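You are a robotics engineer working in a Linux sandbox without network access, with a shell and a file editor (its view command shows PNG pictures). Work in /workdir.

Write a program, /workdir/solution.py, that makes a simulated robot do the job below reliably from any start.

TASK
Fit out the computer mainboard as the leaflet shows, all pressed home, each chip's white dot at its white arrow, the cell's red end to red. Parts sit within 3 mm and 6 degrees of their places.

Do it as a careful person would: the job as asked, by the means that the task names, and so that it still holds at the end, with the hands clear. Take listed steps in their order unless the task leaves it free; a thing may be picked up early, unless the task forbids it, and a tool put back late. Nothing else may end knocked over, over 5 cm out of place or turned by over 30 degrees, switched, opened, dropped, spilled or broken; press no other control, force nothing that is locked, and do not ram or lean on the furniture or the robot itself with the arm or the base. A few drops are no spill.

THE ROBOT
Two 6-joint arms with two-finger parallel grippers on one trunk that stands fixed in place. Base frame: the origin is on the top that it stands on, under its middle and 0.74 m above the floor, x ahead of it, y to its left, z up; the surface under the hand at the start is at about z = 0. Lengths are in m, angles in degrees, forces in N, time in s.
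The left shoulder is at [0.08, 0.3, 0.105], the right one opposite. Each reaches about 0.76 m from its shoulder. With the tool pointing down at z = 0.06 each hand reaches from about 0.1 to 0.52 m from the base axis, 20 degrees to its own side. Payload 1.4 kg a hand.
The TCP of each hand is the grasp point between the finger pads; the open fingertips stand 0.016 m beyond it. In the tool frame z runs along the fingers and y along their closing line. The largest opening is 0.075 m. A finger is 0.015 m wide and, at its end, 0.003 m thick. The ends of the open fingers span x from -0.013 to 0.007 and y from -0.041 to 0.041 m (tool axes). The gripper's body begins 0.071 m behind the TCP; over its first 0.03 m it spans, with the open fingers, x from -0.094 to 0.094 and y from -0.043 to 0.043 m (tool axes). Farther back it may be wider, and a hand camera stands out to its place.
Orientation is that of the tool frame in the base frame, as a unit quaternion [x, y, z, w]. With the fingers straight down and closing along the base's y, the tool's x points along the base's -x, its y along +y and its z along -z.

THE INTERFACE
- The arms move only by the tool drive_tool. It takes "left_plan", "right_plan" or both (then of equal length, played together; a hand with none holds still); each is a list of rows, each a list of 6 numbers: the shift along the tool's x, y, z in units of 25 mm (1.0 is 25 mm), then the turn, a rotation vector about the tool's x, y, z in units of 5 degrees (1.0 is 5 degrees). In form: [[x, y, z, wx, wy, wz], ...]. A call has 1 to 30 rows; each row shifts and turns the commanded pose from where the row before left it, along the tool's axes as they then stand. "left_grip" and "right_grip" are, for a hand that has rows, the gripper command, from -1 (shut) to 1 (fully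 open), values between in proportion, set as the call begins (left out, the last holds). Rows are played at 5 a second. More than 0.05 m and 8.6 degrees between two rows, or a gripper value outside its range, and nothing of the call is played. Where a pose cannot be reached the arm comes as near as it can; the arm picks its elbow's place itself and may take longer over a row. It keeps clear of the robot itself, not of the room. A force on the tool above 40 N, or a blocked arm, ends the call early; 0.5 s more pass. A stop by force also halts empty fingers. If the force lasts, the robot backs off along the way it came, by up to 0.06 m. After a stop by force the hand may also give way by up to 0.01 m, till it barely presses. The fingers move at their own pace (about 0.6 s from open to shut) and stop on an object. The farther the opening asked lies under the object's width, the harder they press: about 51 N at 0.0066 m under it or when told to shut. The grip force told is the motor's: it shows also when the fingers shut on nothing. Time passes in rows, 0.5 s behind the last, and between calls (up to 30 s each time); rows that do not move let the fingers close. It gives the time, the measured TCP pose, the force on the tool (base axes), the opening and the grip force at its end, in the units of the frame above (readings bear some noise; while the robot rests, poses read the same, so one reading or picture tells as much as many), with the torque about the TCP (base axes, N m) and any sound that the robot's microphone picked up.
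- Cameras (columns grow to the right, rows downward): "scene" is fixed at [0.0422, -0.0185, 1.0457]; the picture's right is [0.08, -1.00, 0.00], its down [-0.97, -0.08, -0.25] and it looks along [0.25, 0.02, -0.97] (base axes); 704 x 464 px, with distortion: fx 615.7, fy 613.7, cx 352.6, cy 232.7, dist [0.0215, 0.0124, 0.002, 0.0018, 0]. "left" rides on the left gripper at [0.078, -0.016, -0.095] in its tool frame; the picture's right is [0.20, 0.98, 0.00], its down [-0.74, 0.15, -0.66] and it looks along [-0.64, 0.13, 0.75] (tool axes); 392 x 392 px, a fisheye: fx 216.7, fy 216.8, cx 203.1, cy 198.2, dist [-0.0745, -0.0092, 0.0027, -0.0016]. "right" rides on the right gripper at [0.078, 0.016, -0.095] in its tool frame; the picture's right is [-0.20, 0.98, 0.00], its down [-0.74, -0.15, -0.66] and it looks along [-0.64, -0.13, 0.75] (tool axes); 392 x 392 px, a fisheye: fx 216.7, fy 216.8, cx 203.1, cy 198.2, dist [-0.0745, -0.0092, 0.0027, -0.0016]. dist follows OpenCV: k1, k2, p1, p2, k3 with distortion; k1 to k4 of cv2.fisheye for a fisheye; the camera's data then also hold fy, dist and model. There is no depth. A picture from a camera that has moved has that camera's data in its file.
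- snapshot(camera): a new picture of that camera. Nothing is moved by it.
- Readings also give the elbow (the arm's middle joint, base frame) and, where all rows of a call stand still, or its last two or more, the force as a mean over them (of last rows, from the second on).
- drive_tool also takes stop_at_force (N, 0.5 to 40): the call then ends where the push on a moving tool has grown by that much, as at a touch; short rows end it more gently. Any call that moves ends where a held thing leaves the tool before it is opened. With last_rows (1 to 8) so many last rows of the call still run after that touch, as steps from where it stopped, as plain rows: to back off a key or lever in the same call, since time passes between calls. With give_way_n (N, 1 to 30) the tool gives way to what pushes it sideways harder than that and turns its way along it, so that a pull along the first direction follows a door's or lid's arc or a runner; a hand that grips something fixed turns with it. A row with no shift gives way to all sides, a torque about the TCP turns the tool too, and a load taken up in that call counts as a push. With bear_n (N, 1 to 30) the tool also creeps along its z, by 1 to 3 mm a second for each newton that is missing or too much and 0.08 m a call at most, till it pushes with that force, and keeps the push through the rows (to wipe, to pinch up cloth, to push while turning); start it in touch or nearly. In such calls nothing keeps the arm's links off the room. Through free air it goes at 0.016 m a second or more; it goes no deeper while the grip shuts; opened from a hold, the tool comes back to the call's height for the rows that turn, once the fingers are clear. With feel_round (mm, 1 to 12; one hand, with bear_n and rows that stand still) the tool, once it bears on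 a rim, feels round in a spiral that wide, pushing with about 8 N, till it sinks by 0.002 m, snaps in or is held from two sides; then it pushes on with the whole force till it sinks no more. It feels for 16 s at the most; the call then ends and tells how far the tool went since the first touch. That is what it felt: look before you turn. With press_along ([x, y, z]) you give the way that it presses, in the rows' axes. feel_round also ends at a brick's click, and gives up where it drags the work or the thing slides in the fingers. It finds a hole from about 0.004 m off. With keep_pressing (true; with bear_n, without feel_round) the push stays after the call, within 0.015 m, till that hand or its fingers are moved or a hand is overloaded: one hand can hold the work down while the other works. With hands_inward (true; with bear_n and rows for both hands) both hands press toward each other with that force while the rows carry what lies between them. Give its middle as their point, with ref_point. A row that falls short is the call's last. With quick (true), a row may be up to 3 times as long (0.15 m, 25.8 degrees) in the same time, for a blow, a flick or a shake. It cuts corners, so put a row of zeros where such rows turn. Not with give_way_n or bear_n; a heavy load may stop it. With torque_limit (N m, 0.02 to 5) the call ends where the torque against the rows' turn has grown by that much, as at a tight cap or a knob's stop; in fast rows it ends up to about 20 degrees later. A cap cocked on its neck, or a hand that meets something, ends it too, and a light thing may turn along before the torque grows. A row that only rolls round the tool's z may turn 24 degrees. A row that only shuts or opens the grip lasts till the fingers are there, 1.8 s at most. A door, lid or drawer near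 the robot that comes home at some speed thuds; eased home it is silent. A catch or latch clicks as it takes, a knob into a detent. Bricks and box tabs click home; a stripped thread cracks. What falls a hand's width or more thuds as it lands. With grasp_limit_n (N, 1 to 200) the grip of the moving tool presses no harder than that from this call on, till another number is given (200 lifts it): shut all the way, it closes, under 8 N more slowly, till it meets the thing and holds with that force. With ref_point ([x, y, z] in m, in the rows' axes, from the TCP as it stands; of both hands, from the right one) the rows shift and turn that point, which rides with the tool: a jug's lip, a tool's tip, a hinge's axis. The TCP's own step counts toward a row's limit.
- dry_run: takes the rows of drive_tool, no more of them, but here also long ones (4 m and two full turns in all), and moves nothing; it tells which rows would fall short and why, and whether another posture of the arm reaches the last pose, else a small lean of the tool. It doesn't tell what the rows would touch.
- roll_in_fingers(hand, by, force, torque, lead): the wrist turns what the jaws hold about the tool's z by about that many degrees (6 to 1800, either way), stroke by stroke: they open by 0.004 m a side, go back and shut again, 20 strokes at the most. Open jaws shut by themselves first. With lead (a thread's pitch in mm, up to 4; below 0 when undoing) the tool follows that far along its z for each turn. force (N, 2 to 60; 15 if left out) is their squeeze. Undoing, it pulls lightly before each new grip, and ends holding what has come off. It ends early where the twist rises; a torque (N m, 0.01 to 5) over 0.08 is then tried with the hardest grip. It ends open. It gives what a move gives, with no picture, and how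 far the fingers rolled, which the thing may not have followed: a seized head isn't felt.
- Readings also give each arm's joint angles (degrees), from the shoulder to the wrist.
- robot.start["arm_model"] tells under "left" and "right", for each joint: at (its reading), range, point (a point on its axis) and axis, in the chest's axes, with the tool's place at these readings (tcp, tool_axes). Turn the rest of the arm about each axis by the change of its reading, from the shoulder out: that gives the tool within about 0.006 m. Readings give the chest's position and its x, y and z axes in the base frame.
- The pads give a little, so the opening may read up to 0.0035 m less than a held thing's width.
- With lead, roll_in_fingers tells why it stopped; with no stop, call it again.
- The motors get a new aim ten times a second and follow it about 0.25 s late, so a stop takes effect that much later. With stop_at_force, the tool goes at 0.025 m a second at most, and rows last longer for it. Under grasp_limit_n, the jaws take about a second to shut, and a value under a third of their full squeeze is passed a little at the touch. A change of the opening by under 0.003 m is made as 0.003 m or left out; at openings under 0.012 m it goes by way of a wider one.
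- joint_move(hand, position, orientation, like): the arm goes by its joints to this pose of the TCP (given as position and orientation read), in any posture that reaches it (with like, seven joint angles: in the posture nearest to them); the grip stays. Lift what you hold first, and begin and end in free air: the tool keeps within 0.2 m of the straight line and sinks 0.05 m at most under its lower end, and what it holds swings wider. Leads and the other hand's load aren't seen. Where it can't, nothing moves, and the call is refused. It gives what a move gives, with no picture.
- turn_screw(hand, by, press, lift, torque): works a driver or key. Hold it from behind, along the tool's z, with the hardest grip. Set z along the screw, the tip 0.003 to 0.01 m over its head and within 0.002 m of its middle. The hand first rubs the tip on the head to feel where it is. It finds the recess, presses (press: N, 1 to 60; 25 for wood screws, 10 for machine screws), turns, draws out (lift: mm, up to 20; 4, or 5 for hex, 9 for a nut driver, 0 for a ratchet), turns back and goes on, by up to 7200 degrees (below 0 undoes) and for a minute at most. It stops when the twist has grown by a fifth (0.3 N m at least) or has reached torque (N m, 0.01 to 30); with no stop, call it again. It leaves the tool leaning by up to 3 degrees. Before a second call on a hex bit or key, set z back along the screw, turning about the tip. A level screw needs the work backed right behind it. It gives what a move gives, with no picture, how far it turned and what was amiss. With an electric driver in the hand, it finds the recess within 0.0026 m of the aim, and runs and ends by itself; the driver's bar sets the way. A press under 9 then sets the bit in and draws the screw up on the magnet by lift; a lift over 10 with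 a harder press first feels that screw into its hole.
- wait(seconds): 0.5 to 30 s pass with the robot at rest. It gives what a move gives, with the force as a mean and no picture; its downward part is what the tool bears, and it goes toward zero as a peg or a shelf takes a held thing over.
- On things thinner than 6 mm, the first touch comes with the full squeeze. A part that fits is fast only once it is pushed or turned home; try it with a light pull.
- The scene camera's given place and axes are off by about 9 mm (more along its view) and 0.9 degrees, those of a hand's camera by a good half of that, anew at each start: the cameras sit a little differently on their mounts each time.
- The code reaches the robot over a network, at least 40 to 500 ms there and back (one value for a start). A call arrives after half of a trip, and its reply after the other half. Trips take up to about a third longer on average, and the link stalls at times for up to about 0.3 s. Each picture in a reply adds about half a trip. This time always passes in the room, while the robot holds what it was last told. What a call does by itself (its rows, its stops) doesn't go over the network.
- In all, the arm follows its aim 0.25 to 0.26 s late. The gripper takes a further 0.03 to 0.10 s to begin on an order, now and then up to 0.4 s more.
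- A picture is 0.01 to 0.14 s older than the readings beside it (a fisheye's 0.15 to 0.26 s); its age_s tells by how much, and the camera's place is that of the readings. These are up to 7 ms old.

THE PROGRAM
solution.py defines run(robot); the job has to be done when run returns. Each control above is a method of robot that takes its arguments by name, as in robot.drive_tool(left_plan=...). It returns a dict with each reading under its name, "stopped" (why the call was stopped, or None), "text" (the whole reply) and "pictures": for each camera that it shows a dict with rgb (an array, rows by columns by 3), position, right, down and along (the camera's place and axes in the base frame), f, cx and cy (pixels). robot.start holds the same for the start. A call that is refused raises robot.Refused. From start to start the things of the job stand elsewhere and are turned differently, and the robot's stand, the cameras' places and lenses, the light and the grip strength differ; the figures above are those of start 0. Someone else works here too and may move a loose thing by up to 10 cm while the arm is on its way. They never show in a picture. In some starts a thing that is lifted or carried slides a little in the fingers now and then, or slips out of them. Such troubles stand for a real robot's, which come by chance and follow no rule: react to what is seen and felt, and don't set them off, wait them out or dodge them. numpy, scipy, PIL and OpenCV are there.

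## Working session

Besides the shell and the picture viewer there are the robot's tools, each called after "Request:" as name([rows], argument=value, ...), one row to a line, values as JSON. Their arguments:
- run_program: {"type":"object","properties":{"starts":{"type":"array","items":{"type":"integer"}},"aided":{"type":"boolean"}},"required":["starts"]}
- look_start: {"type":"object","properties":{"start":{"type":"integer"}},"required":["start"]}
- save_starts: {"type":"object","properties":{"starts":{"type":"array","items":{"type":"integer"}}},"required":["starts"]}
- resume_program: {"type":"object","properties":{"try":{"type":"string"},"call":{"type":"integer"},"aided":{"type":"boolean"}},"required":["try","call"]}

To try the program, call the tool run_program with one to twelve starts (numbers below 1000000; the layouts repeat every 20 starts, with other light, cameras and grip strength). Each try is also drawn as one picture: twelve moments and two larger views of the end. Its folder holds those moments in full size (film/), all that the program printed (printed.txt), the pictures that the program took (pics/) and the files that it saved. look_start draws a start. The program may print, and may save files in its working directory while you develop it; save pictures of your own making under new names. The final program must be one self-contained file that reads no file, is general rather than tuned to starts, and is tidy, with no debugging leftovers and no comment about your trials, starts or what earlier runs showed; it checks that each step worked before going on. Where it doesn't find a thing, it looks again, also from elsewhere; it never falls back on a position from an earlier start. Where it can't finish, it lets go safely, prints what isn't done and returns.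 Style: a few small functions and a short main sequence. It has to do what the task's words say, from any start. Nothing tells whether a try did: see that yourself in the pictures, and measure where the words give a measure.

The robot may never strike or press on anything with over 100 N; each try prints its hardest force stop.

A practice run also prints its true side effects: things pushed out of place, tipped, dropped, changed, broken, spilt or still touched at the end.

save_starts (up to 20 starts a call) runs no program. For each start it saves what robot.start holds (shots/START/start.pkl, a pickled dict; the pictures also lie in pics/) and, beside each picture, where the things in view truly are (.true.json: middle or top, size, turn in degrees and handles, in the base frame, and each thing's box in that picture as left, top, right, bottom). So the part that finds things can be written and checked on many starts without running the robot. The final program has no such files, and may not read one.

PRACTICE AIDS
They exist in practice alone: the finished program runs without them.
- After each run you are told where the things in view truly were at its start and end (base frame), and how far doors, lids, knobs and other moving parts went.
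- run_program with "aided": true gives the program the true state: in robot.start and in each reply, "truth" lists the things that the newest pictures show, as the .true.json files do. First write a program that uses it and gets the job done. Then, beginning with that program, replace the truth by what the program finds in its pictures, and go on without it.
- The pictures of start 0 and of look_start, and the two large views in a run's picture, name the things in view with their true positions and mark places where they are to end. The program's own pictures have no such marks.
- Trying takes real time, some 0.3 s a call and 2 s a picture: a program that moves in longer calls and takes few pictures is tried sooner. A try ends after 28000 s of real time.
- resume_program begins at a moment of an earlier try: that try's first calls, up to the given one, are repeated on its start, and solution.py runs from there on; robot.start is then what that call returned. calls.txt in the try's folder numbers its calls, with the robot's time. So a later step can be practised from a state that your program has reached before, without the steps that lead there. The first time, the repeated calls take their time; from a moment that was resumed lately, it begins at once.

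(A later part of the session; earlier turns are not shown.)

View /workdir/tmp/m.png

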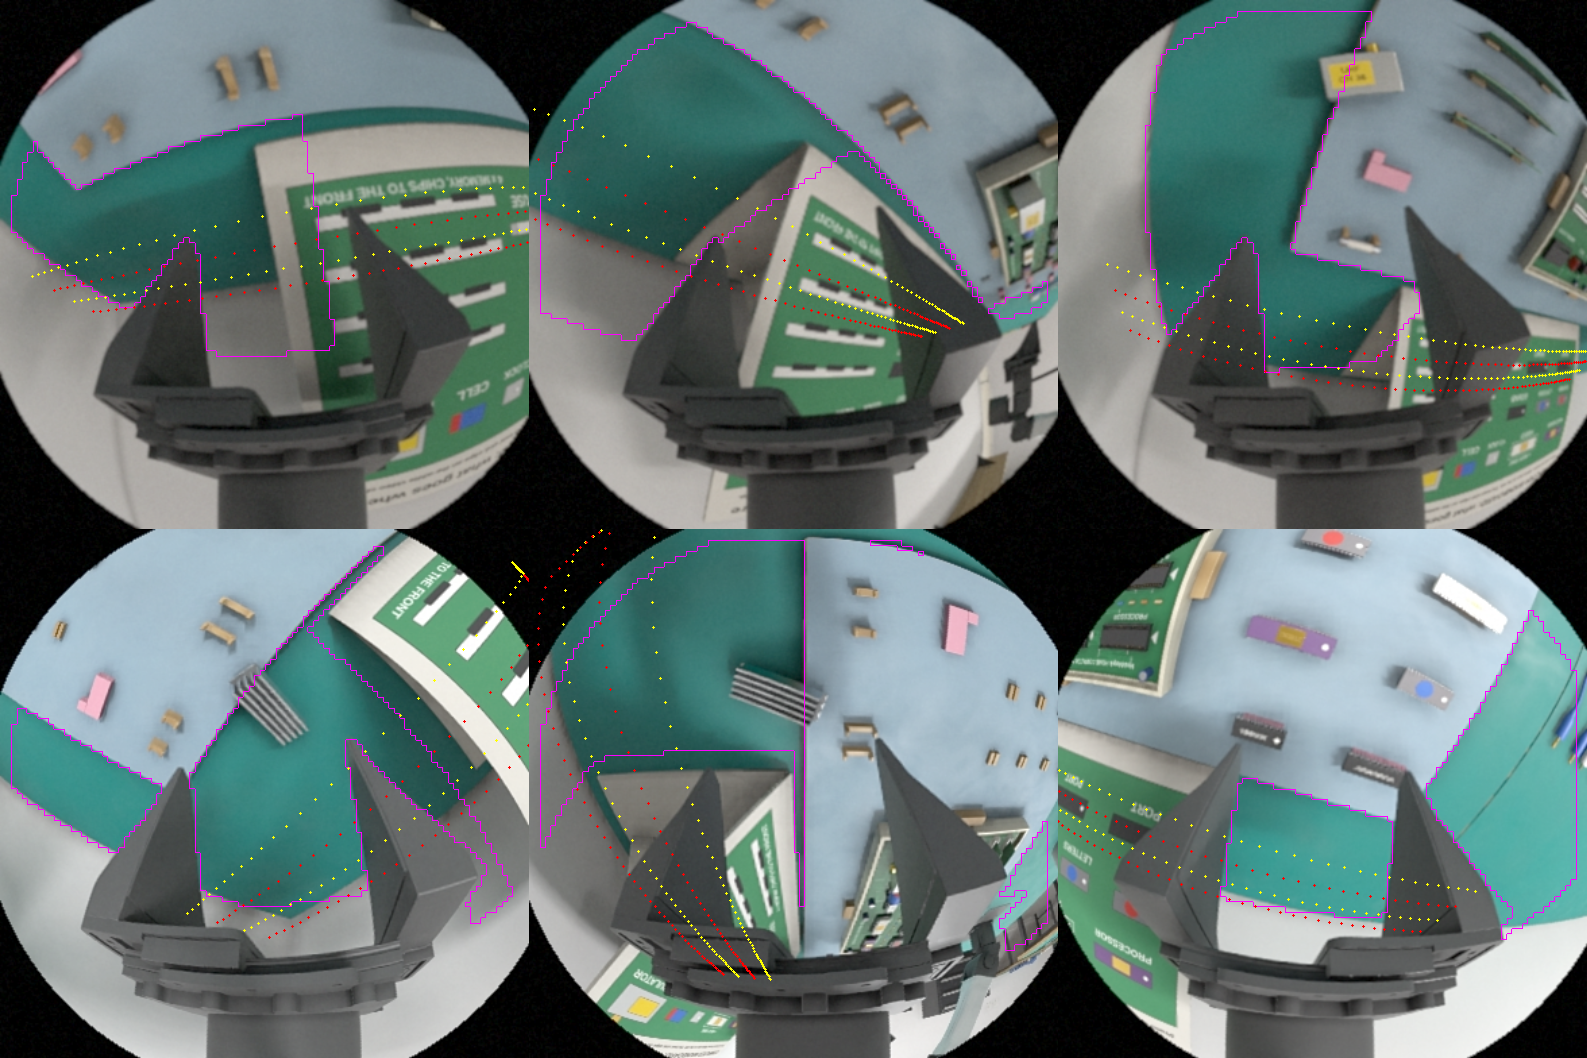

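```bash
cd /workdir && ls src dev && wc -l src/* && cat src/a_geom.py src/b_model.py
```

```text
dev:
aims.py
ba.py
base0.py
cam.py
colstat.py
ed.py
ex1.py
ex2.py
ex3.py
ex4.py
ex5.py
fake.py
fitall.py
fitall2.py
fitboard.py
fitfinger.py
fitloose.py
fitmat.py
fitmat2.py
fitmat3.py
joints.py
kin.py
kinfit.py
kinfit2.py
lib.py
loose.py
mont.py
mosaic.py
presses.py
probe2.py
pstat.py
rec.py
replay.py
ring.py
run.py
tdot.py
tkit.py
tloose.py
tparts.py
tplan.py
tplan2.py
tr.sh
track.py
wrap.py

src:
a_geom.py
b_model.py
c_region.py
c_vision.py
d_arm.py
e_plan.py
f_job.py
  168 src/a_geom.py
  130 src/b_model.py
  177 src/c_region.py
  153 src/c_vision.py
  263 src/d_arm.py
  182 src/e_plan.py
  319 src/f_job.py
 1392 total
"""Fits out the mainboard: finds board and parts with the hand cameras, sets each part in and presses it home.

Lengths are in mm and angles in degrees. Poses are 4 x 4 matrices in the board's frame: origin on the table
under the board's middle, x to the back, y to the left, z up.
"""
from collections import namedtuple
from copy import copy
from itertools import product

import cv2
import numpy as np
from numpy.linalg import inv, norm
from scipy.optimize import linear_sum_assignment
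from scipy.spatial import ConvexHull
from scipy.spatial.transform import Rotation

METAL = (153, 159, 166)  # bare metal has this colour facing up; facing sideways it mirrors what is around


class Trouble(Exception):
    """A step did not work."""


class DeadEnd(Trouble):
    """Trying the step again at once would not help."""


# ---------------------------------------------------------------- poses and shapes

def poses(steps):
    """Poses from rows of shift and rotation vector."""
    steps = np.asarray(steps, float)
    T = np.zeros(steps.shape[:-1] + (4, 4))
    T[..., :3, :3] = Rotation.from_rotvec(np.radians(steps[..., 3:]).reshape(-1, 3)).as_matrix().reshape(T[..., :3, :3].shape)
    T[..., :3, 3], T[..., 3, 3] = steps[..., :3], 1
    return T


def pose(x=0, y=0, z=0, rx=0, ry=0, rz=0):
    return poses([x, y, z, rx, ry, rz])


def step(A, B):
    """Shift and rotation vector that lead from pose A to pose B, in A's axes."""
    T = inv(A) @ B
    return np.r_[T[:3, 3], Rotation.from_matrix(T[:3, :3]).as_rotvec(degrees=True)]


def carry(T, points):
    return points @ np.swapaxes(T[..., :3, :3], -1, -2) + T[..., None, :3, 3]


def about(pivot, by):
    """The motion that makes a step in the pivot's axes."""
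    return pivot @ poses(by) @ inv(pivot)


class Solid:
    """A convex piece of one colour; its edges are sampled every `pitch` mm (0: not at all)."""

    def __init__(self, corners, colour, pitch=2.0):
        self.corners, self.colour = np.array(corners, float), colour
        self.hull = ConvexHull(self.corners)
        self.planes = self.hull.equations[np.unique(self.hull.equations.round(4) + 0.0, axis=0, return_index=True)[1]]
        self.middle = self.corners.mean(0)
        self.radius = norm(self.corners - self.middle, axis=1).max()
        on = abs(self.corners @ self.planes[:, :3].T + self.planes[:, 3]) < 1e-3
        samples = []
        for i, j in zip(*np.nonzero(np.triu(on.astype(int) @ on.T >= 2, 1))):
            along = self.corners[j] - self.corners[i]
            length = norm(along)
            if pitch and length > 1.2:
                n = max(1, int((length - 1.5) / pitch))
                samples += [np.r_[self.corners[i] + along * (0.5 + (k - (n - 1) / 2) * pitch / length), along / length]
                            for k in range(n)]
        self.samples = np.reshape(samples, (-1, 6))


def box(xs, ys, zs, colour, pitch=2.0):
    """A box from three ranges; a single number stands for a range from -it to +it."""
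    return Solid(list(product(*[(-r, r) if np.isscalar(r) else r for r in (xs, ys, zs)])), colour, pitch)


def ring(radius, n):
    angles = (np.arange(n) + 0.5) * 2 * np.pi / n
    return zip(radius * np.cos(angles), radius * np.sin(angles))


def disc(x, y, zs, radius, colour, pitch=1.5):
    return Solid([(x + a, y + b, z) for a, b in ring(radius * 1.03, 8 if radius < 3 else 12) for z in zs], colour, pitch)


def rod(ys, radius, colour, pitch=1.5):
    return Solid([(a, y, b) for a, b in ring(radius * 1.01, 16) for y in ys], colour, pitch)


class Thing:
    """Solids that move together, at the pose T (None while it isn't known)."""

    def __init__(self, solids, T=None):
        self.solids, self.T = solids, T
        self.corners = np.vstack([s.corners for s in solids])
        self.samples = np.vstack([s.samples for s in solids])
        self.colours = np.vstack([np.tile(s.colour, (len(s.samples), 1)) for s in solids])
        self.low, self.high = (np.array([end(s.corners, 0) for s in solids]) for end in (np.min, np.max))
        self.middle = (self.low.min(0) + self.high.max(0)) / 2

    def at(self, T):
        other = copy(self)
        other.T = T
        return other

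    def skin(self, n):
        """About n points spread over the outside: places, normals, their solids' numbers, and the area of each."""
        rng = np.random.default_rng(0)
        faces = np.vstack([s.corners[s.hull.simplices] for s in self.solids])
        normals = np.vstack([s.hull.equations[:, :3] for s in self.solids])
        owners = np.repeat(np.arange(len(self.solids)), [len(s.hull.simplices) for s in self.solids])
        areas = np.cumsum(norm(np.cross(faces[:, 1] - faces[:, 0], faces[:, 2] - faces[:, 0]), axis=1) / 2)
        i = rng.permutation(np.searchsorted(areas, (np.arange(n) + 0.5) * areas[-1] / n))
        points = np.einsum('nk,nkj->nj', rng.dirichlet((1, 1, 1), n), faces[i])
        bare = gap(points + 0.02 * normals[i], [self.at(pose())]) > 0
        return points[bare], normals[i][bare], owners[i][bare], areas[-1] / n


def gap(points, things, most=8.0):
    """How far each point stays clear of the things; below 0 it is inside one."""
    least = np.full(len(points), most)
    for thing in things:
        local = carry(inv(thing.T), points)
        near = np.flatnonzero(((local > thing.low.min(0) - most) & (local < thing.high.max(0) + most)).all(1))
        close = ((local[near, None] > thing.low - most) & (local[near, None] < thing.high + most)).all(2)
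        for k in np.flatnonzero(close.any(0)):
            i, planes = near[close[:, k]], thing.solids[k].planes
            least[i] = np.minimum(least[i], (local[i] @ planes[:, :3].T + planes[:, 3]).max(1))
    return least


def skyline(things):
    """A function that gives the height of the things at x and y."""
    heights, half = np.zeros((1400, 1400), np.float32), 700
    outlines = [carry(thing.T, solid.corners) for thing in things for solid in thing.solids]
    for corners in sorted(outlines, key=lambda c: c[:, 2].max()):
        cv2.fillConvexPoly(heights, cv2.convexHull(np.int32(corners[:, 1::-1].round() + half)), corners[:, 2].max())
    return lambda points: heights[tuple(np.moveaxis(np.clip(points[..., :2] + half + 0.5, 0, 1399).astype(int), -1, 0))]


def cast(things, eye, rays):
    """Distance to, and colour of, the first solid on each ray."""
    depth, colour = np.full(len(rays), 1e4), np.full((len(rays), 3), np.nan)
    for thing in things:
        origin, ways = (eye - thing.T[:3, 3]) @ thing.T[:3, :3], rays @ thing.T[:3, :3]
        for solid in thing.solids:
            to = solid.middle - origin
            cone = to @ to - solid.radius ** 2
            i = np.flatnonzero(ways @ to > np.sqrt(cone)) if cone > 0 else np.arange(len(rays))
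            if len(i):
                slope = solid.planes[:, :3] @ ways[i].T + 1e-12
                reach = -(solid.planes[:, :3] @ origin + solid.planes[:, 3])[:, None] / slope
                fronts = np.where(slope < 0, reach, -1e9)
                enter, leave = fronts.max(0), np.where(slope > 0, reach, 1e9).min(0)
                hit = (enter < leave) & (enter > 0) & (enter < depth[i])
                depth[i[hit]], colour[i[hit]] = enter[hit], solid.colour
                if solid.colour == METAL:
                    colour[i[hit & (solid.planes[fronts.argmax(0), :3] @ thing.T[2, :3] < 0.6)]] = np.nan
    return depth, colour


# ---------------------------------------------------------------- what the things look like

GREEN, BLACK, WHITE, CREAM, RED = (42, 96, 63), (42, 44, 48), (206, 212, 219), (162, 163, 152), (165, 52, 49)
MAT, TABLE, WOOD, PINK, HAND = (120, 148, 175), (29, 102, 100), (155, 130, 95), (205, 141, 171), (55, 59, 62)
PURPLE, GREY, GOLD, BLUE, VAGUE = (98, 73, 128), (107, 110, 122), (165, 135, 55), (54, 90, 184), (np.nan,) * 3
YELLOW, GAPS, CAPS = (210, 183, 62), (84, 88, 92), (140, 143, 145)
MAT_TOP, BOARD_TOP = 14.0, 27.6

# name: socket's x and y, half length, half width, colour, mark in the middle
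CHIPS = {'processor': (48, 108, 25.9, 6.8, PURPLE, GOLD), 'video chip': (48, 30, 25.9, 6.8, WHITE, GOLD),
         'clock crystal': (48, -30, 9.2, 5.1, METAL, None), 'system chip': (0, 116, 18.3, 6.8, GREY, RED),
         'letters chip': (0, 56, 18.3, 6.8, GREY, BLUE), 'sound chip': (0, -4, 18.3, 6.8, BLACK, None),
         'right port chip': (-48, 30, 25.9, 6.8, BLACK, None), 'left port chip': (-48, 108, 25.9, 6.8, BLACK, None)}
MEMORY_SLOTS = (0, -22, -44, -66)


def around(middle, half):
    return middle - half, middle + half


def cradle(x, y, foot, inner, outer, half, floor, top, colour):
    """A U-shaped rest across y."""
    return [box(around(x, inner), around(y, half), (foot, floor), colour)] + [
        box((x + s * inner, x + s * outer), around(y, half), (foot, top), colour) for s in (-1, 1)]


def board_shape():
    z = BOARD_TOP
    solids = [box(85.5, 153.6, (15, z - 1.7), CREAM, 0), box(84.5, 153, (z - 1.6, z), GREEN, 0),
              box((40.9, 67.5), (-140.5, -98.1), (z, z + 5), BLACK)]
    for x, y, length, width, _, _ in CHIPS.values():
        solids.append(box(around(x, width + 3.7), around(y, length + 1.7), (z, z + 4.2), BLACK, 2.5))
        solids.append(Solid([(x + a, y + length + b, h) for a, b in ((0, 2.9), (5.6, 7.5), (-5.6, 7.5))
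                             for h in (z, z + 0.02)], WHITE))
    solids += [box(around(x, 3.7), around(-95, 47.8), (z, z + 6), WHITE, 3) for x in MEMORY_SLOTS]
    solids += [disc(73, y, (z, z + 12), 3.8, VAGUE, 0) for y in (142, -1, -41)]
    for s in (-1, 1):
        solids += [box((s * 85.5, s * 88.7), 156.9, (MAT_TOP, z + 6.3), CREAM, 4),
                   box(88.7, (s * 153.6, s * 156.9), (MAT_TOP, z + 6.3), CREAM, 4),
                   box(around(-50, 6), around(-23 + s * 12.5, 2.9), (z, z + 6.9), METAL),
                   box(around(52.1, 7.1), around(-68.1 + s * 14.5, 1.2), (z, z + 12.5), BLACK if s > 0 else RED)]
        solids += cradle(52.1, -68.1 + s * 8, z, 7.4, 10, 2.6, z + 3.3, z + 8.5, BLACK)
    return solids


def bench_shape():
    """The table and the mat with its fixed blocks, racks and rests."""
    z = MAT_TOP
    solids = [box(900, 900, (-9, 0), TABLE, 0), box(149.1, 369.6, (z - 0.05, z), MAT, 4),
              box(149.09, 369.59, (0, z - 0.05), WOOD, 4),
              box((53.2, 66.7), (-336.4, -305), (z, 21.1), PINK), box((45.2, 53.2), (-336.4, -329.2), (z, 21.1), PINK)]
    for s in (-1, 1):
        solids += [box((s * 89.5, s * 100.5), 17.9, (z, 25.3), WOOD, 3), box(17.9, (s * 157.5, s * 168.5), (z, 25.3), WOOD, 3)]
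        solids += cradle(114.7, -235.5 + s * 9.3, z, 7.3, 9.5, 2, 19.7, 26.2, WOOD)
        solids += cradle(118.3, -320.9 + s * 12.6, z, 3.3, 6.2, 2.6, 23.8, 25.8, WOOD)
        solids += [box((x + k, x + 5.2 * k), around(-255.7 + s * 28.4, 5.8), (z, 18.7), WOOD)
                   for x in (-1, -40.1, -79.2, -118.2) for k in (-1, 1)]
    for y, lengths in ((232.3, (21.6, 14, 21.6, 14)), (320.3, (4.8, 21.6, 14, 21.6))):
        solids += [box(around(x, 6.2 if length > 5 else 4.5), around(y, length), (z, 24.2), PINK)
                   for x, length in zip((-110, -40, 30, 100), lengths)]
    return solids


def room_shape():
    """The leaflet's stand and the wall."""
    return [Solid([(x, y, z) for x, z in ((158, 0), (336, 270), (345, 0)) for y in (-217, 217)], VAGUE, 0),
            box(900, (-600, -521), (0, 900), VAGUE, 0)]


def chip_shape(length, width, colour, mark):
    """Origin in the middle of the top, the dot toward +y."""
    solids = [box(width, length, (-4.5, 0), colour, 1.5), disc(0, length - 4.9, (0, 0.03), 1.7, WHITE, 1)]
    solids += [box((s * (width - 0.3), s * (width + 1.1)), length - 0.8, (-8, -2), VAGUE, 0) for s in (-1, 1)]
    if mark:
        solids.append(box(5.5, 8.1, (0, 0.05), mark, 1) if mark == GOLD else disc(0, 0, (0, 0.05), 4.3, mark, 1))
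    return solids


def memory_shape():
    """Origin in the middle of the top edge, the chips toward -x."""
    return [box(0.6, 44.7, (-21, 0), GREEN)] + [box((-3.1, -0.6), around(y, 9), (-12.3, -2.2), BLACK) for y in (-27, 0, 27)]


def cell_shape():
    return [rod((-5.6, 12), 7.3, BLUE), rod((-12, -5.6), 7.3, RED)]


def fuse_shape():
    return [rod((-10, 10), 2.7, WHITE)] + [rod((s * 10, s * 16), 3.1, CAPS) for s in (-1, 1)]


def modulator_shape():
    jack = Solid([(x, a - 11.75, b - 9.4) for a, b in ring(4.4, 12) for x in (13.75, 21.1)], GOLD, 1)
    return [box(13.74, 21.69, (-19, -0.05), METAL, 1.2), box(13.75, 21.7, (-0.05, 0), METAL, 1.2),
            box((-8.75, 8.3), (-5.9, 18.4), (0, 0.05), YELLOW, 1), box(around(-7.8, 0.7), (-4.4, 16.8), (-24, -19), GOLD, 1), jack]


def sink_shape():
    """The gaps between the fins count as dark stripes."""
    return ([box(9.6, 25.9, (-12.4, 0), METAL, 1.2), box(9.5, 28.5, (-14.2, -12.4), METAL, 1.2)]
            + [box(around(x, 1.4), 25.95, (-12, 0.05), GAPS, 1.2) for x in (-6.66, -2.22, 2.22, 6.66)]
            + [box(6, (s * 26.4, s * 28.5), (-18, -14.2), METAL, 1) for s in (-1, 1)])


def finger_shape(side):
    """A finger in the tool's axes, with its pad at y = 0."""
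    def section(z, back, front, thick):
        return [(x, side * y, z) for x in (back, front) for y in (0.2, 0.2 + thick)]
    tip, knee, root = section(16, -6, 6.7, 2.8), section(-14, -28.5, 8.4, 6.7), section(-45, -49, 9.2, 18.7)
    return [Solid(tip + knee, HAND, 1), Solid(knee + root, HAND, 0), Solid(root + section(-62, -90, 10, 28), HAND, 0)]


FINGERS = {side: Thing(finger_shape(side)) for side in (-1, 1)}
PALM = Thing([box((-94, 14), 52, (-100, -62), HAND, 0)])
TIP = 16.4


def hand_at(T, opening):
    return [FINGERS[side].at(T @ pose(y=side * opening / 2)) for side in (-1, 1)] + [PALM.at(T)]


def trunk_shape(other_side):
    """The camera's pole, the arms' feet and the other arm at rest, in the robot's base frame."""
    y = 300 * other_side
    return ([disc(0, 0, (0, 900), 55, VAGUE, 0), box((0, 510), around(y, 65), (170, 420), VAGUE, 0),
             box((290, 510), around(y, 65), (85, 170), VAGUE, 0)]
            + [disc(60, s * 300, (0, 145), 46, VAGUE, 0) for s in (-1, 1)]
            + [box((10, 110), (s * 160, s * 385), (0, 6), VAGUE, 0) for s in (-1, 1)])
```

```bash
cd /workdir && cat src/d_arm.py
```

```text
# ---------------------------------------------------------------- arms

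FINGER_POINTS = np.vstack([FINGERS[1].corners, Thing(FINGERS[1].solids[:1]).skin(300)[0], FINGERS[1].skin(120)[0],
                           FINGERS[1].samples[abs(FINGERS[1].samples[:, 2] - 16) < 0.1, :3]])
BODY = Thing([box(96, 55, (-135, -69), HAND, 16), disc(-44, 0, (-270, -135), 60, HAND, 25)])
BODY_POINTS = np.vstack([BODY.corners, BODY.samples[:, :3], BODY.skin(300)[0]])


def hand_room(Ts, opening, things, load=np.zeros((0, 3)), most=8.0):
    """For each tool pose, how far hand and load stay clear of the things, less a margin that grows up the hand."""
    points = np.vstack([(FINGER_POINTS + [0, opening / 2, 0]) * [1, side, 1] for side in (-1, 1)] + [BODY_POINTS, load])
    gaps = gap(carry(Ts, points).reshape(-1, 3), things, most).reshape(len(Ts), -1)
    return np.where(gaps < most, gaps - np.clip(0.06 * (TIP - points[:, 2]), 0, 5), most).min(1)


def upright(x, y, z, yaw, lean=0):
    """The tool pointing down, turned by yaw and leaning about its closing line."""
    return pose(x, y, z, rz=yaw) @ pose(ry=180 + lean)


def rows_through(path):
    return [(step(A, B) / [25, 25, 25, 5, 5, 5]).round(6).tolist() for A, B in zip(path, path[1:])]


def pose_from(place, turn):
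    T = np.eye(4)
    T[:3, :3], T[:3, 3] = turn.as_matrix(), np.multiply(place, 1000)
    return T


class Arm:
    """An arm whose joint offsets, wrist error, stand and base-joint play are learnt from each picture."""

    JITTER = spread_of(0.5, 0.5, 0.5, 0.2, 0.2, 0.2)
    STAND_DOUBT = spread_of(*[0] * 12, 10, 10, 2, 0.4, 0.4, 2, 0)
    STIFFNESS = np.array([1.4, 1.4, 1.4, 0.175, 0.175, 0.175])  # N m per degree
    FOLDED = 120  # beyond this bend of the elbow the hand may meet the arm's own foot

    def __init__(self, robot, side, scene):
        self.robot, self.side, self.scene, self.sign = robot, side, scene, 1 if side == 'left' else -1
        model, chest = robot.start['arm_model'][side], robot.start['chest position']
        self.used = np.flatnonzero(np.any(model['axis'], axis=1))
        self.zero, self.limits, axes, points = (np.array(model[k], float)[self.used] for k in ('at', 'range', 'axis', 'point'))
        self.axes, self.points = axes / norm(axes, axis=1, keepdims=True), (points + chest) * 1000
        self.tool = pose_from(np.add(model['tcp'], chest), Rotation.from_matrix(np.transpose(model['tool_axes'])))
        self.stand, self.errors, self.local = pose(), np.r_[np.zeros(18), -0.12], pose()
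        self.doubt = spread_of(*[1.5] * 6, 2, 2, 2, 0.4, 0.4, 0.4, 0, 0, 2, 0, 0, 0, 0.04) + self.STAND_DOUBT
        self.joints, self.play, self.tint, self.trunk = self.zero, 0, np.zeros(3), Thing(trunk_shape(-self.sign))
        self.part, self.held, self.width, self.snapped = None, None, 0, False
        self.note(robot.start)
        self.aim = self.parked = self.joints
        picture = robot.start['pictures'][side]
        turn = Rotation.from_matrix(np.transpose([picture[k] for k in ('right', 'down', 'along')]))
        self.mount = inv(self.chain(self.joints)[0]) @ pose_from(picture['position'], turn)

    def chain(self, joints):
        """The tool's pose as the motors tell it, and its Jacobian in the tool's axes."""
        links = poses(np.c_[np.zeros((6, 3)), self.axes * (joints - self.zero)[:, None]])
        links[:, :3, 3] = self.points - np.einsum('nij,nj->ni', links[:, :3, :3], self.points)
        for i in range(1, 6):
            links[i] = links[i - 1] @ links[i]
        T = links[5] @ self.tool
        axes = np.einsum('nij,nj->ni', links[:, :3, :3], self.axes)
        levers = T[:3, 3] - np.einsum('nij,nj->ni', links[:, :3, :3], self.points) - links[:, :3, 3]
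        return T, np.c_[np.radians(np.cross(axes, levers)) @ T[:3, :3], axes @ T[:3, :3]].T

    def solve(self, T, joints):
        """Joint angles for a pose as the motors tell it, or None."""
        for _ in range(16):
            reached, jacobian = self.chain(joints)
            miss = step(reached, T)
            if abs(miss).max() < 0.005:
                return np.r_[joints[:5], (joints[5] + 180) % 360 - 180]
            change = np.linalg.solve(jacobian.T @ jacobian + 1e-4 * np.eye(6), jacobian.T @ miss)
            joints = joints + change * min(1, 40 / abs(change).max())
        return None

    def slack(self, errors):
        return errors[:6] + np.r_[errors[18] * self.play, np.zeros(5)]

    def model(self, joints, errors):
        return poses(errors[12:18]) @ self.stand @ self.chain(joints + self.slack(errors))[0] @ poses(errors[6:12])

    @property
    def T(self):
        """Where the tool truly is."""
        return self.model(self.joints, self.errors) @ self.local

    @property
    def foot(self):
        return carry(self.stand, self.points)[0, :2]

    @property
    def holds(self):
        return max(self.width - 4, 1) < self.opening < self.width + 3

    def allows(self, joints, margin=0.0):
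        return joints is not None and (abs(joints - self.limits.mean(1)) < np.ptp(self.limits, axis=1) / 2 - margin).all()

    def joints_for(self, T, margin=0.5):
        """The readings at which the tool truly has the pose T, or None where that is out of reach."""
        told = inv(poses(self.errors[12:18]) @ self.stand) @ T @ inv(poses(self.errors[6:12]) @ self.local)
        swing = np.degrees(np.arctan2(*(told[1::-1, 3] - self.points[0, 1::-1])))
        roll = (swing - np.degrees(np.arctan2(-told[0, 1], told[1, 1])) + 180) % 360 - 180
        if abs(roll) > 150 or norm(told[:2, 3] - self.points[0, :2]) > 680:
            return None
        joints = self.solve(told, np.array([swing, 25, 78, 77, 90, roll]))
        if joints is not None:
            joints = joints - self.slack(self.errors)
        return joints if self.allows(joints, margin) else None

    def folds_clear(self, joints):
        """Whether the hand keeps clear of the robot's body at these joint angles, with a little to spare."""
        if joints[2] < self.FOLDED:
            return True
        path = [self.chain(angles)[0] for angles in np.linspace(self.aim, joints + [0, 0, 2, 0, 0, 0], 25)]
        return '24 (' not in self.robot.dry_run(**{self.side + '_plan': rows_through(path)})['text']

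    def push(self, joints, point, force):
        """How far the command must lead the joints for a point of the tool to press straight down with the force."""
        T, jacobian = self.chain(joints + self.errors[:6])
        down = -force * T[2, :3]
        return (np.degrees(down) @ jacobian[:3] + np.cross(point, down) @ jacobian[3:]) / 1000 / self.STIFFNESS

    def surroundings(self, but=None):
        return self.scene.known(but) + [self.trunk.at(self.stand)]

    def note(self, reply):
        """Take in a reply's readings."""
        read = pose_from(reply[self.side + '_position'], Rotation.from_quat(reply[self.side + '_orientation']))
        told = np.array(reply[self.side + '_joint angles'])[self.used]
        joints = self.solve(read, told)
        joints = told if joints is None else joints
        self.play, self.joints = np.clip(self.play + (joints[0] - self.joints[0]) / 0.15, -1, 1), joints
        self.opening, self.text = reply[self.side + '_opening'] * 1000, reply['text']
        self.snapped = (self.snapped or 'snap' in self.text) and 'pop' not in self.text

    def drive(self, *stops, opening=None, pace=35, rest=2):
        """Move the command through these joint angles and let it rest; a stop on the way is trouble."""
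        stops = [self.aim] + [np.clip(joints, self.limits[:, 0] + 0.3, self.limits[:, 1] - 0.3) for joints in stops]
        angles = [self.aim]
        for first, last in zip(stops, stops[1:]):
            whole = step(self.chain(first)[0], self.chain(last)[0])
            n = np.ceil(max(norm(whole[:3]) / pace, norm(whole[3:]) / 7.8, abs(last - first).max() / 12))
            angles += list(np.linspace(first, last, int(n) + 1)[1:])
        rows = rows_through([self.chain(joints)[0] for joints in angles]) + [[0] * 6] * rest
        grip = {} if opening is None else {self.side + '_grip': float(np.clip(opening / 37.5 - 1, -1, 1))}
        for i in range(0, len(rows), 30):
            try:
                reply = self.robot.drive_tool(**{self.side + '_plan': rows[i:i + 30]}, **grip)
            except self.robot.Refused as refusal:
                raise Trouble(f'a move was refused ({refusal})')
            self.note(reply)
            stopped = reply['stopped'] or 'out of reach' in self.text
            self.aim = self.joints if stopped else angles[min(i + 30, len(angles) - 1)]
            if self.part and not self.holds:
                self.part.last, self.part = self.T @ self.held, None
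                raise Trouble('it slipped out of the fingers')
            if stopped:
                raise Trouble(f'the {self.side} arm was stopped ({reply["stopped"] or "out of reach"})')

    def goal(self, T):
        joints = self.joints_for(T)
        if joints is None:
            raise Trouble(f'out of the {self.side} arm\'s reach')
        return joints

    def go(self, T, **options):
        """A short move to the pose T."""
        self.drive(self.goal(T), **options)

    def rise(self, height, **options):
        """Go straight up, or where the arm can't do that, tip it back at the shoulder."""
        joints = self.joints_for(pose(z=height) @ self.T)
        self.drive(self.joints - [0, height / 6, 0, 0, 0, 0] if joints is None else joints, **options)

    def settle(self, T, within, tries):
        """Work the tool to the pose T against the joints' friction; `within` is given in the board's axes."""
        goal, lead = self.goal(T), self.aim - self.joints
        for _ in range(tries):
            miss = step(self.T, T).reshape(2, 3) @ self.T[:3, :3].T
            if (abs(miss.ravel()) < within).all():
                return
            lead = np.clip(lead, -1.5, 1.5)
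            self.drive(goal + lead)
            lead += 0.7 * (goal - self.joints)

    def travel(self, goal, opening=None):
        """A long move to these joint angles, by the lowest way that keeps clear of everything."""
        (first, _), (last, _) = self.chain(self.joints), self.chain(goal)
        whole = step(first, last)
        n = int(max(norm(whole[:3]) / 32, norm(whole[3:]) / 7, abs(goal - self.joints)[5] / 7)) + 2
        bent, straight = np.linspace(self.joints, goal, n), []
        for joints, place in zip(bent, np.linspace(first[:3, 3], last[:3, 3], n)):
            T = self.chain(joints)[0]
            T[:3, 3] = place
            straight.append(self.solve(T, joints))
        elbow = max(self.FOLDED, bent[:, 2].max() + 1)
        ways = [np.array(straight), bent] if all(self.allows(joints) and joints[2] < elbow for joints in straight) else [bent]
        load = carry(self.held, self.part.corners) if self.part else np.zeros((0, 3))
        width = self.opening if opening is None else opening
        best, least = None, np.inf
        for lift, way in product((0, 4, 8, 13, 20), ways):
            if lift < least:
                way = way - [0, lift, 0, 0, 0, 0]
                Ts = np.array([self.model(joints, self.errors) for a, b in zip(way, way[1:])
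                               for joints in np.linspace(a, b, 3, endpoint=False)])
                cost = lift + 2 * np.maximum(7 - hand_room(Ts, width, self.surroundings(), load, 12.0), 0).sum()
                best, least = (way, cost) if cost < least else (best, least)
        self.drive(*best, goal, opening=opening, pace=42)

    def put(self, view):
        """Give a view the hand's present pose."""
        T = self.T
        view.T, view.tint = T @ self.mount, self.tint
        view.hand = hand_at(T, self.opening) + [self.trunk.at(self.stand)] + ([self.part.at(T @ self.held)] if self.part else [])
        return view

    def snap(self):
        return self.put(View(self.robot.snapshot(camera=self.side)['pictures'][self.side]))

    def learn(self, view):
        """Learn from the known things in a view where the hand truly is; tells the share and number of edges that fit."""
        self.local = pose()
        guess = self.T
        slopes = np.transpose([step(guess, self.model(self.joints, self.errors + 0.01 * e)) for e in np.eye(19)]) / 0.01
        spread = slopes @ self.doubt @ slopes.T + self.JITTER
        off, left, fit, count = align([self.put(view)], self.scene.landmarks(), self.scene.known(), guess, spread,
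                                      np.trace(spread) > 6)
        if fit > 0.4:
            gain = self.doubt @ slopes.T @ inv(spread)
            self.errors = self.errors - gain @ off
            self.doubt = self.doubt - gain @ (spread - left) @ gain.T
            self.local = inv(self.T) @ guess @ inv(poses(off))
        return fit, count

    def look(self, view=None):
        """Take a picture and learn from it. Where it fits badly, see whether the mat lies elsewhere."""
        view, before = view or self.snap(), dict(vars(self))
        view.fit, count = self.learn(view)
        if view.fit < 0.5:
            first = dict(vars(self))
            vars(self).update(before)
            shift, _ = find_kit([self.put(view)], (0, 0), 100, (0,))
            self.stand, self.doubt = inv(shift) @ self.stand, self.doubt + self.STAND_DOUBT
            fit, more = self.learn(view)
            if fit > 0.5 and more > 1.25 * count + 40:
                view.fit = fit
            else:
                vars(self).update(first)
        if view.fit > 0.4:
            self.tint = tint_of(self.put(view), self.scene.known())
        return self.put(view)

    def fit_fingers(self, view):
        """Set the camera's place on the hand by where the fingers show."""
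        hand, view.hand = view.hand, []
        off, _, fit, _ = align([view], hand[:2], self.scene.known() + hand, self.T, spread_of(4, 4, 4, 0.1, 0.1, 0.1), True)
        if fit > 0.3:
            self.mount = inv(poses(off)) @ self.mount
        return fit > 0.3
```

```bash
cd /workdir && cat src/e_plan.py
```

```text
# ---------------------------------------------------------------- parts, and how to take hold of them

# A pair of faces to pinch: their middle, the tool's yaw (0: closing along y), the width, and how far beyond
# that middle the fingertips go at best and at least.
Faces = namedtuple('Faces', 'middle yaw width deepest shallowest')
Grip = namedtuple('Grip', 'T width cost')  # the tool's pose in the part's axes
HALF_TURN, HOVER, GAPE, DICE = pose(rz=180), 35, 10, np.random.default_rng(0)
ON_REST, LOOSE = spread_of(1.2, 1.2, 0.1, 0.1, 0.1, 1.2), spread_of(2, 2, 1.5, 2.5, 2.5, 2.5)
# how the mat's rests and racks hold a part of each kind
RESTS = {'chip': [pose(x, y, 28.8) for x, y in ((30, 232.3), (-40, 320.3), (-110, 320.3), (-40, 232.3),
                                                (30, 320.3), (100, 232.3), (100, 320.3), (-110, 232.3))],
         'memory': [pose(-1 - 39.08 * i, -255.7, 14, ry=-3.57) @ pose(z=21) for i in range(4)],
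         'fuse': [pose(118.3, -320.9, 27.3)], 'cell': [pose(114.7, -235.5, 26.9)]}


class Part(Thing):
    """A thing to be fitted at one of its homes, from where it is clear of its socket `rise` mm higher up."""

    def __init__(self, name, kind, solids, homes, rise, faces, needs=None):
        super().__init__(solids)
        self.name, self.kind, self.homes, self.rise, self.faces, self.needs = name, kind, homes, rise, faces, needs
        self.looks, self.last, self.spread, self.views, self.done, self.setbacks = Looks(self, 400), None, None, [], False, 0

    def lay(self, T, spread=None):
        """Note where it lies; a spread says that this is measured well enough for gripping."""
        if self.kind in ('cell', 'fuse') and abs(T[2, 1]) < 0.8:
            T = T @ pose(ry=np.degrees(np.arctan2(T[2, 0], T[2, 2])))
        self.T, self.last, self.spread = T, T, spread

    @property
    def pivot(self):
        return pose(*carry(self.last, self.middle[None])[0])


class Scene:
    """All that is known to be on the table."""

    def __init__(self):
        self.fixed, self.arms = [Thing(shape(), pose()) for shape in (board_shape, bench_shape, room_shape)], []
        self.parts = [Part(name, 'chip', chip_shape(length, width, *paint), [pose(x, y, 37)], 4.2,
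                           [Faces((0, 0, -2), 90, 2 * width + 2.2, 1, -0.6), Faces((0, 0, -2.2), 0, 2 * length, 1, -0.6)])
                      for name, (x, y, length, width, *paint) in CHIPS.items()]
        self.parts += [Part(f'memory module {i + 1}', 'memory', memory_shape(), [pose(x, -95, 49)], 5.6,
                            [Faces((-1.25, 0, -7), 90, 3.8, 3, -1)]) for i, x in enumerate(MEMORY_SLOTS)]
        fuse, sink = pose(-50, -23, 35), pose(48, 30, 51)
        self.parts += [
            Part('fuse', 'fuse', fuse_shape(), [fuse, fuse @ HALF_TURN], 5, [Faces((0, 0, 0), 90, 5.4, 3, 1.2)]),
            Part('cell', 'cell', cell_shape(), [pose(52.1, -68.1, 38.2)], 9.2,
                 [Faces((0, 0, 0), 0, 24, -2, -3.7), Faces((0, 0, 0), 90, 14.6, 3, 1.4)]),
            Part('modulator', 'can', modulator_shape(), [pose(54.2, -119.3, 51.6)], 5,
                 [Faces((-5, 0, -9.5), 0, 43.4, 3, -3), Faces((0, 6, -9.5), 90, 27.5, 3, -3)]),
            Part('heat sink', 'sink', sink_shape(), [sink, sink @ HALF_TURN], 4.5,
                 [Faces((0, 0, -7), 90, 19.2, 3, -2), Faces((0, 0, -14), 0, 57, 3, 0), Faces((0, 0, -4.5), 0, 51.8, 3, -3)],
                 needs=self.parts[1])]

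    def known(self, but=None):
        return self.fixed + [part for part in self.parts if part.T is not None and part is not but]

    def landmarks(self):
        return self.fixed + [part for part in self.parts if part.T is not None and part.spread is not None]


def slant(T):
    """How far a tool's pose is from pointing straight down."""
    return np.degrees(np.arccos(np.clip(-T[2, 2], -1, 1)))


def grips_on(part, T):
    """The grips from above on a part at the pose T, each as a row from deep to shallow; setbacks shuffle their costs."""
    for (rank, faces), flip, lean in product(enumerate(part.faces), (0, 180), range(-176, 184, 4)):
        G = pose(*faces.middle) @ upright(0, 0, 0, faces.yaw + flip, lean)
        if slant(T @ G) < 50:
            cost = 12 * rank + 0.5 * slant(T @ G) + DICE.normal() * 5 * max(part.setbacks - 1, 0)
            yield [Grip(G @ pose(z=depth - TIP), faces.width, cost + 3 * (faces.deepest - depth))
                   for depth in np.arange(faces.deepest, faces.shallowest - 0.1, -0.8)]


def reaches(arm, T, grip, pressing=False):
    """Whether the arm can hold a part at the pose T and above it, with some joint travel to spare."""
    joints = arm.joints_for(T @ grip.T, 3)
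    if joints is None or pressing and not arm.allows(joints + arm.push(joints, inv(grip.T)[:3, 3], 25), 0.5):
        return False
    return arm.joints_for(pose(z=20) @ T @ grip.T, 1.5) is not None


def has_room(arm, part, T, grip):
    """Whether the hand can come down on a part at the pose T and shut without meeting anything else."""
    things, H = arm.surroundings(part), T @ grip.T
    way = np.array([approach(H, by) for by in (0, 10, 22)])
    return (hand_room(way[:1], grip.width, things, most=6.0)[0] > 0.8
            and hand_room(way[:1], grip.width + 4, [part.at(T)], most=6.0)[0] > 0
            and hand_room(way, grip.width + GAPE, things, most=6.0).min() > 0.8)


def folds_clear(arm, H):
    """Whether the arm keeps clear of the robot's body with the tool at the pose H and above it."""
    postures = (arm.joints_for(approach(H, by)) for by in (0, HOVER))
    return all(joints is None or arm.folds_clear(joints) for joints in postures)


def approach(H, by):
    """The tool's pose H drawn back upward, in the plane of the finger pads."""
    up = H[2, :3] * [1, 0, 1]
    return H @ pose(*by * up / norm(up))


def deepest_grip(arm, part, row, places):
    grip = next((grip for grip in row if all(has_room(arm, part, T, grip) for T in places)), None)
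    return grip if grip and all(folds_clear(arm, T @ grip.T) for T in places) else None


def direct_plans(arms, part, T):
    """The ways to take a part from the pose T straight home, as arm, grip and home; the better ones first."""
    options = [(row[0].cost + slant(home @ row[0].T), row, home) for row in grips_on(part, T) for home in part.homes
               if slant(home @ row[0].T) < 41]
    for (cost, row, home), arm in product(sorted(options, key=lambda option: option[0]), arms):
        if reaches(arm, home, row[0], True) and reaches(arm, T, row[0]):
            grip = deepest_grip(arm, part, row, (T, pose(z=-0.8 * (part.kind == 'chip')) @ home))
            if grip:
                yield cost + grip.cost - row[0].cost, arm, grip, home


def topple(T):
    """0 for a part that is upright, 1 on its side, 2 upside down."""
    return int(T[2, 2] < 0.6) + int(T[2, 2] < -0.6)


def takings(arms, part, T):
    """The arms and rows of grips by which a part can be taken from the pose T."""
    for row, arm in product(sorted(grips_on(part, T), key=lambda row: row[0].cost), arms):
        if reaches(arm, T, row[0]) and has_room(arm, part, T, row[-1]):
            yield arm, row


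def leads_on(arms, part, T):
    """Whether a part at the pose T can go straight home or, if it lies toppled, be turned up further."""
    if topple(T):
        return any(slant(part.homes[0] @ row[0].T) < 90 * topple(T) - 28 for _, row in takings(arms, part, T))
    return any(direct_plans(arms, part, T))


def free_spots(arm, part, face):
    """Poses, on the given face and with any yaw, in which the part can lie on bare mat or table; near ones first."""
    lying_so, n = face @ pose(*-part.middle), 2000
    corners = carry(lying_so, part.corners)
    footprint = np.array(list(product(np.linspace(-1, 1, 9), np.linspace(-1, 1, 9), [0]))) * (abs(corners).max(0) + 11)
    spots = poses(np.c_[DICE.uniform((-215, -380), (125, 380), (n, 2)), np.zeros((n, 3)), DICE.uniform(-180, 180, n)])
    heights = skyline(arm.surroundings(part))(carry(spots, footprint))
    spots[:, 2, 3] = heights.max(1) - corners[:, 2].min()
    spots = spots[(np.ptp(heights, axis=1) < 0.5) & (heights.max(1) < MAT_TOP + 1) & (norm(spots[:, :2, 3] - arm.foot, axis=1) > 225)]
    return spots[np.argsort(norm(spots[:, :2, 3] - part.last[:2, 3] / 2, axis=1) - 6 * spots[:, 2, 3])] @ lying_so


def tipped(part, spot, grip, by):
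    """The part's pose over a spot, tipped about the closing line so that the tool leans less."""
    axis = pose(*part.middle - grip.T[:3, 3]) @ grip.T
    T = min((spot @ about(axis, [0, 0, 0, 0, way * by, 0]) for way in (-1, 1)), key=lambda T: slant(T @ grip.T))
    return pose(z=carry(spot, part.corners)[:, 2].min() - carry(T, part.corners)[:, 2].min()) @ T


def staging_plans(arms, part):
    """Ways to set a part down so that the job can go on from there: arm, grip and pose."""
    rows, now = list(takings(arms, part, part.T)), topple(part.T)
    onward = [(face, by) for by in (0, 12, 24) for face in FACES if topple(face) < max(now, 1)]
    for (face, by), (arm, row) in product(onward + [(face, 0) for face in FACES if 0 < topple(face) == now], rows):
        if slant(tipped(part, face, row[0], by) @ row[0].T) < 42:
            spots = [(spot, tipped(part, spot, row[0], by)) for spot in free_spots(arm, part, face)[:80]]
            for spot, T in [(spot, T) for spot, T in spots if reaches(arm, T, row[0])][:12]:
                grip = deepest_grip(arm, part, row, (part.T, T))
                if grip and leads_on(arms, part, spot):
                    yield arm, grip, T


def plan(arms, part):
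    """The arm, the grip, and the pose to bring the part to: its home, or else a spot on the way there."""
    direct = [way for _, way in zip(range(4), direct_plans(arms, part, part.T))]
    way = min(direct, key=lambda way: way[0])[1:] if direct else next(staging_plans(arms, part), None)
    if way is None:
        raise DeadEnd('no way to take hold of it')
    return way
```

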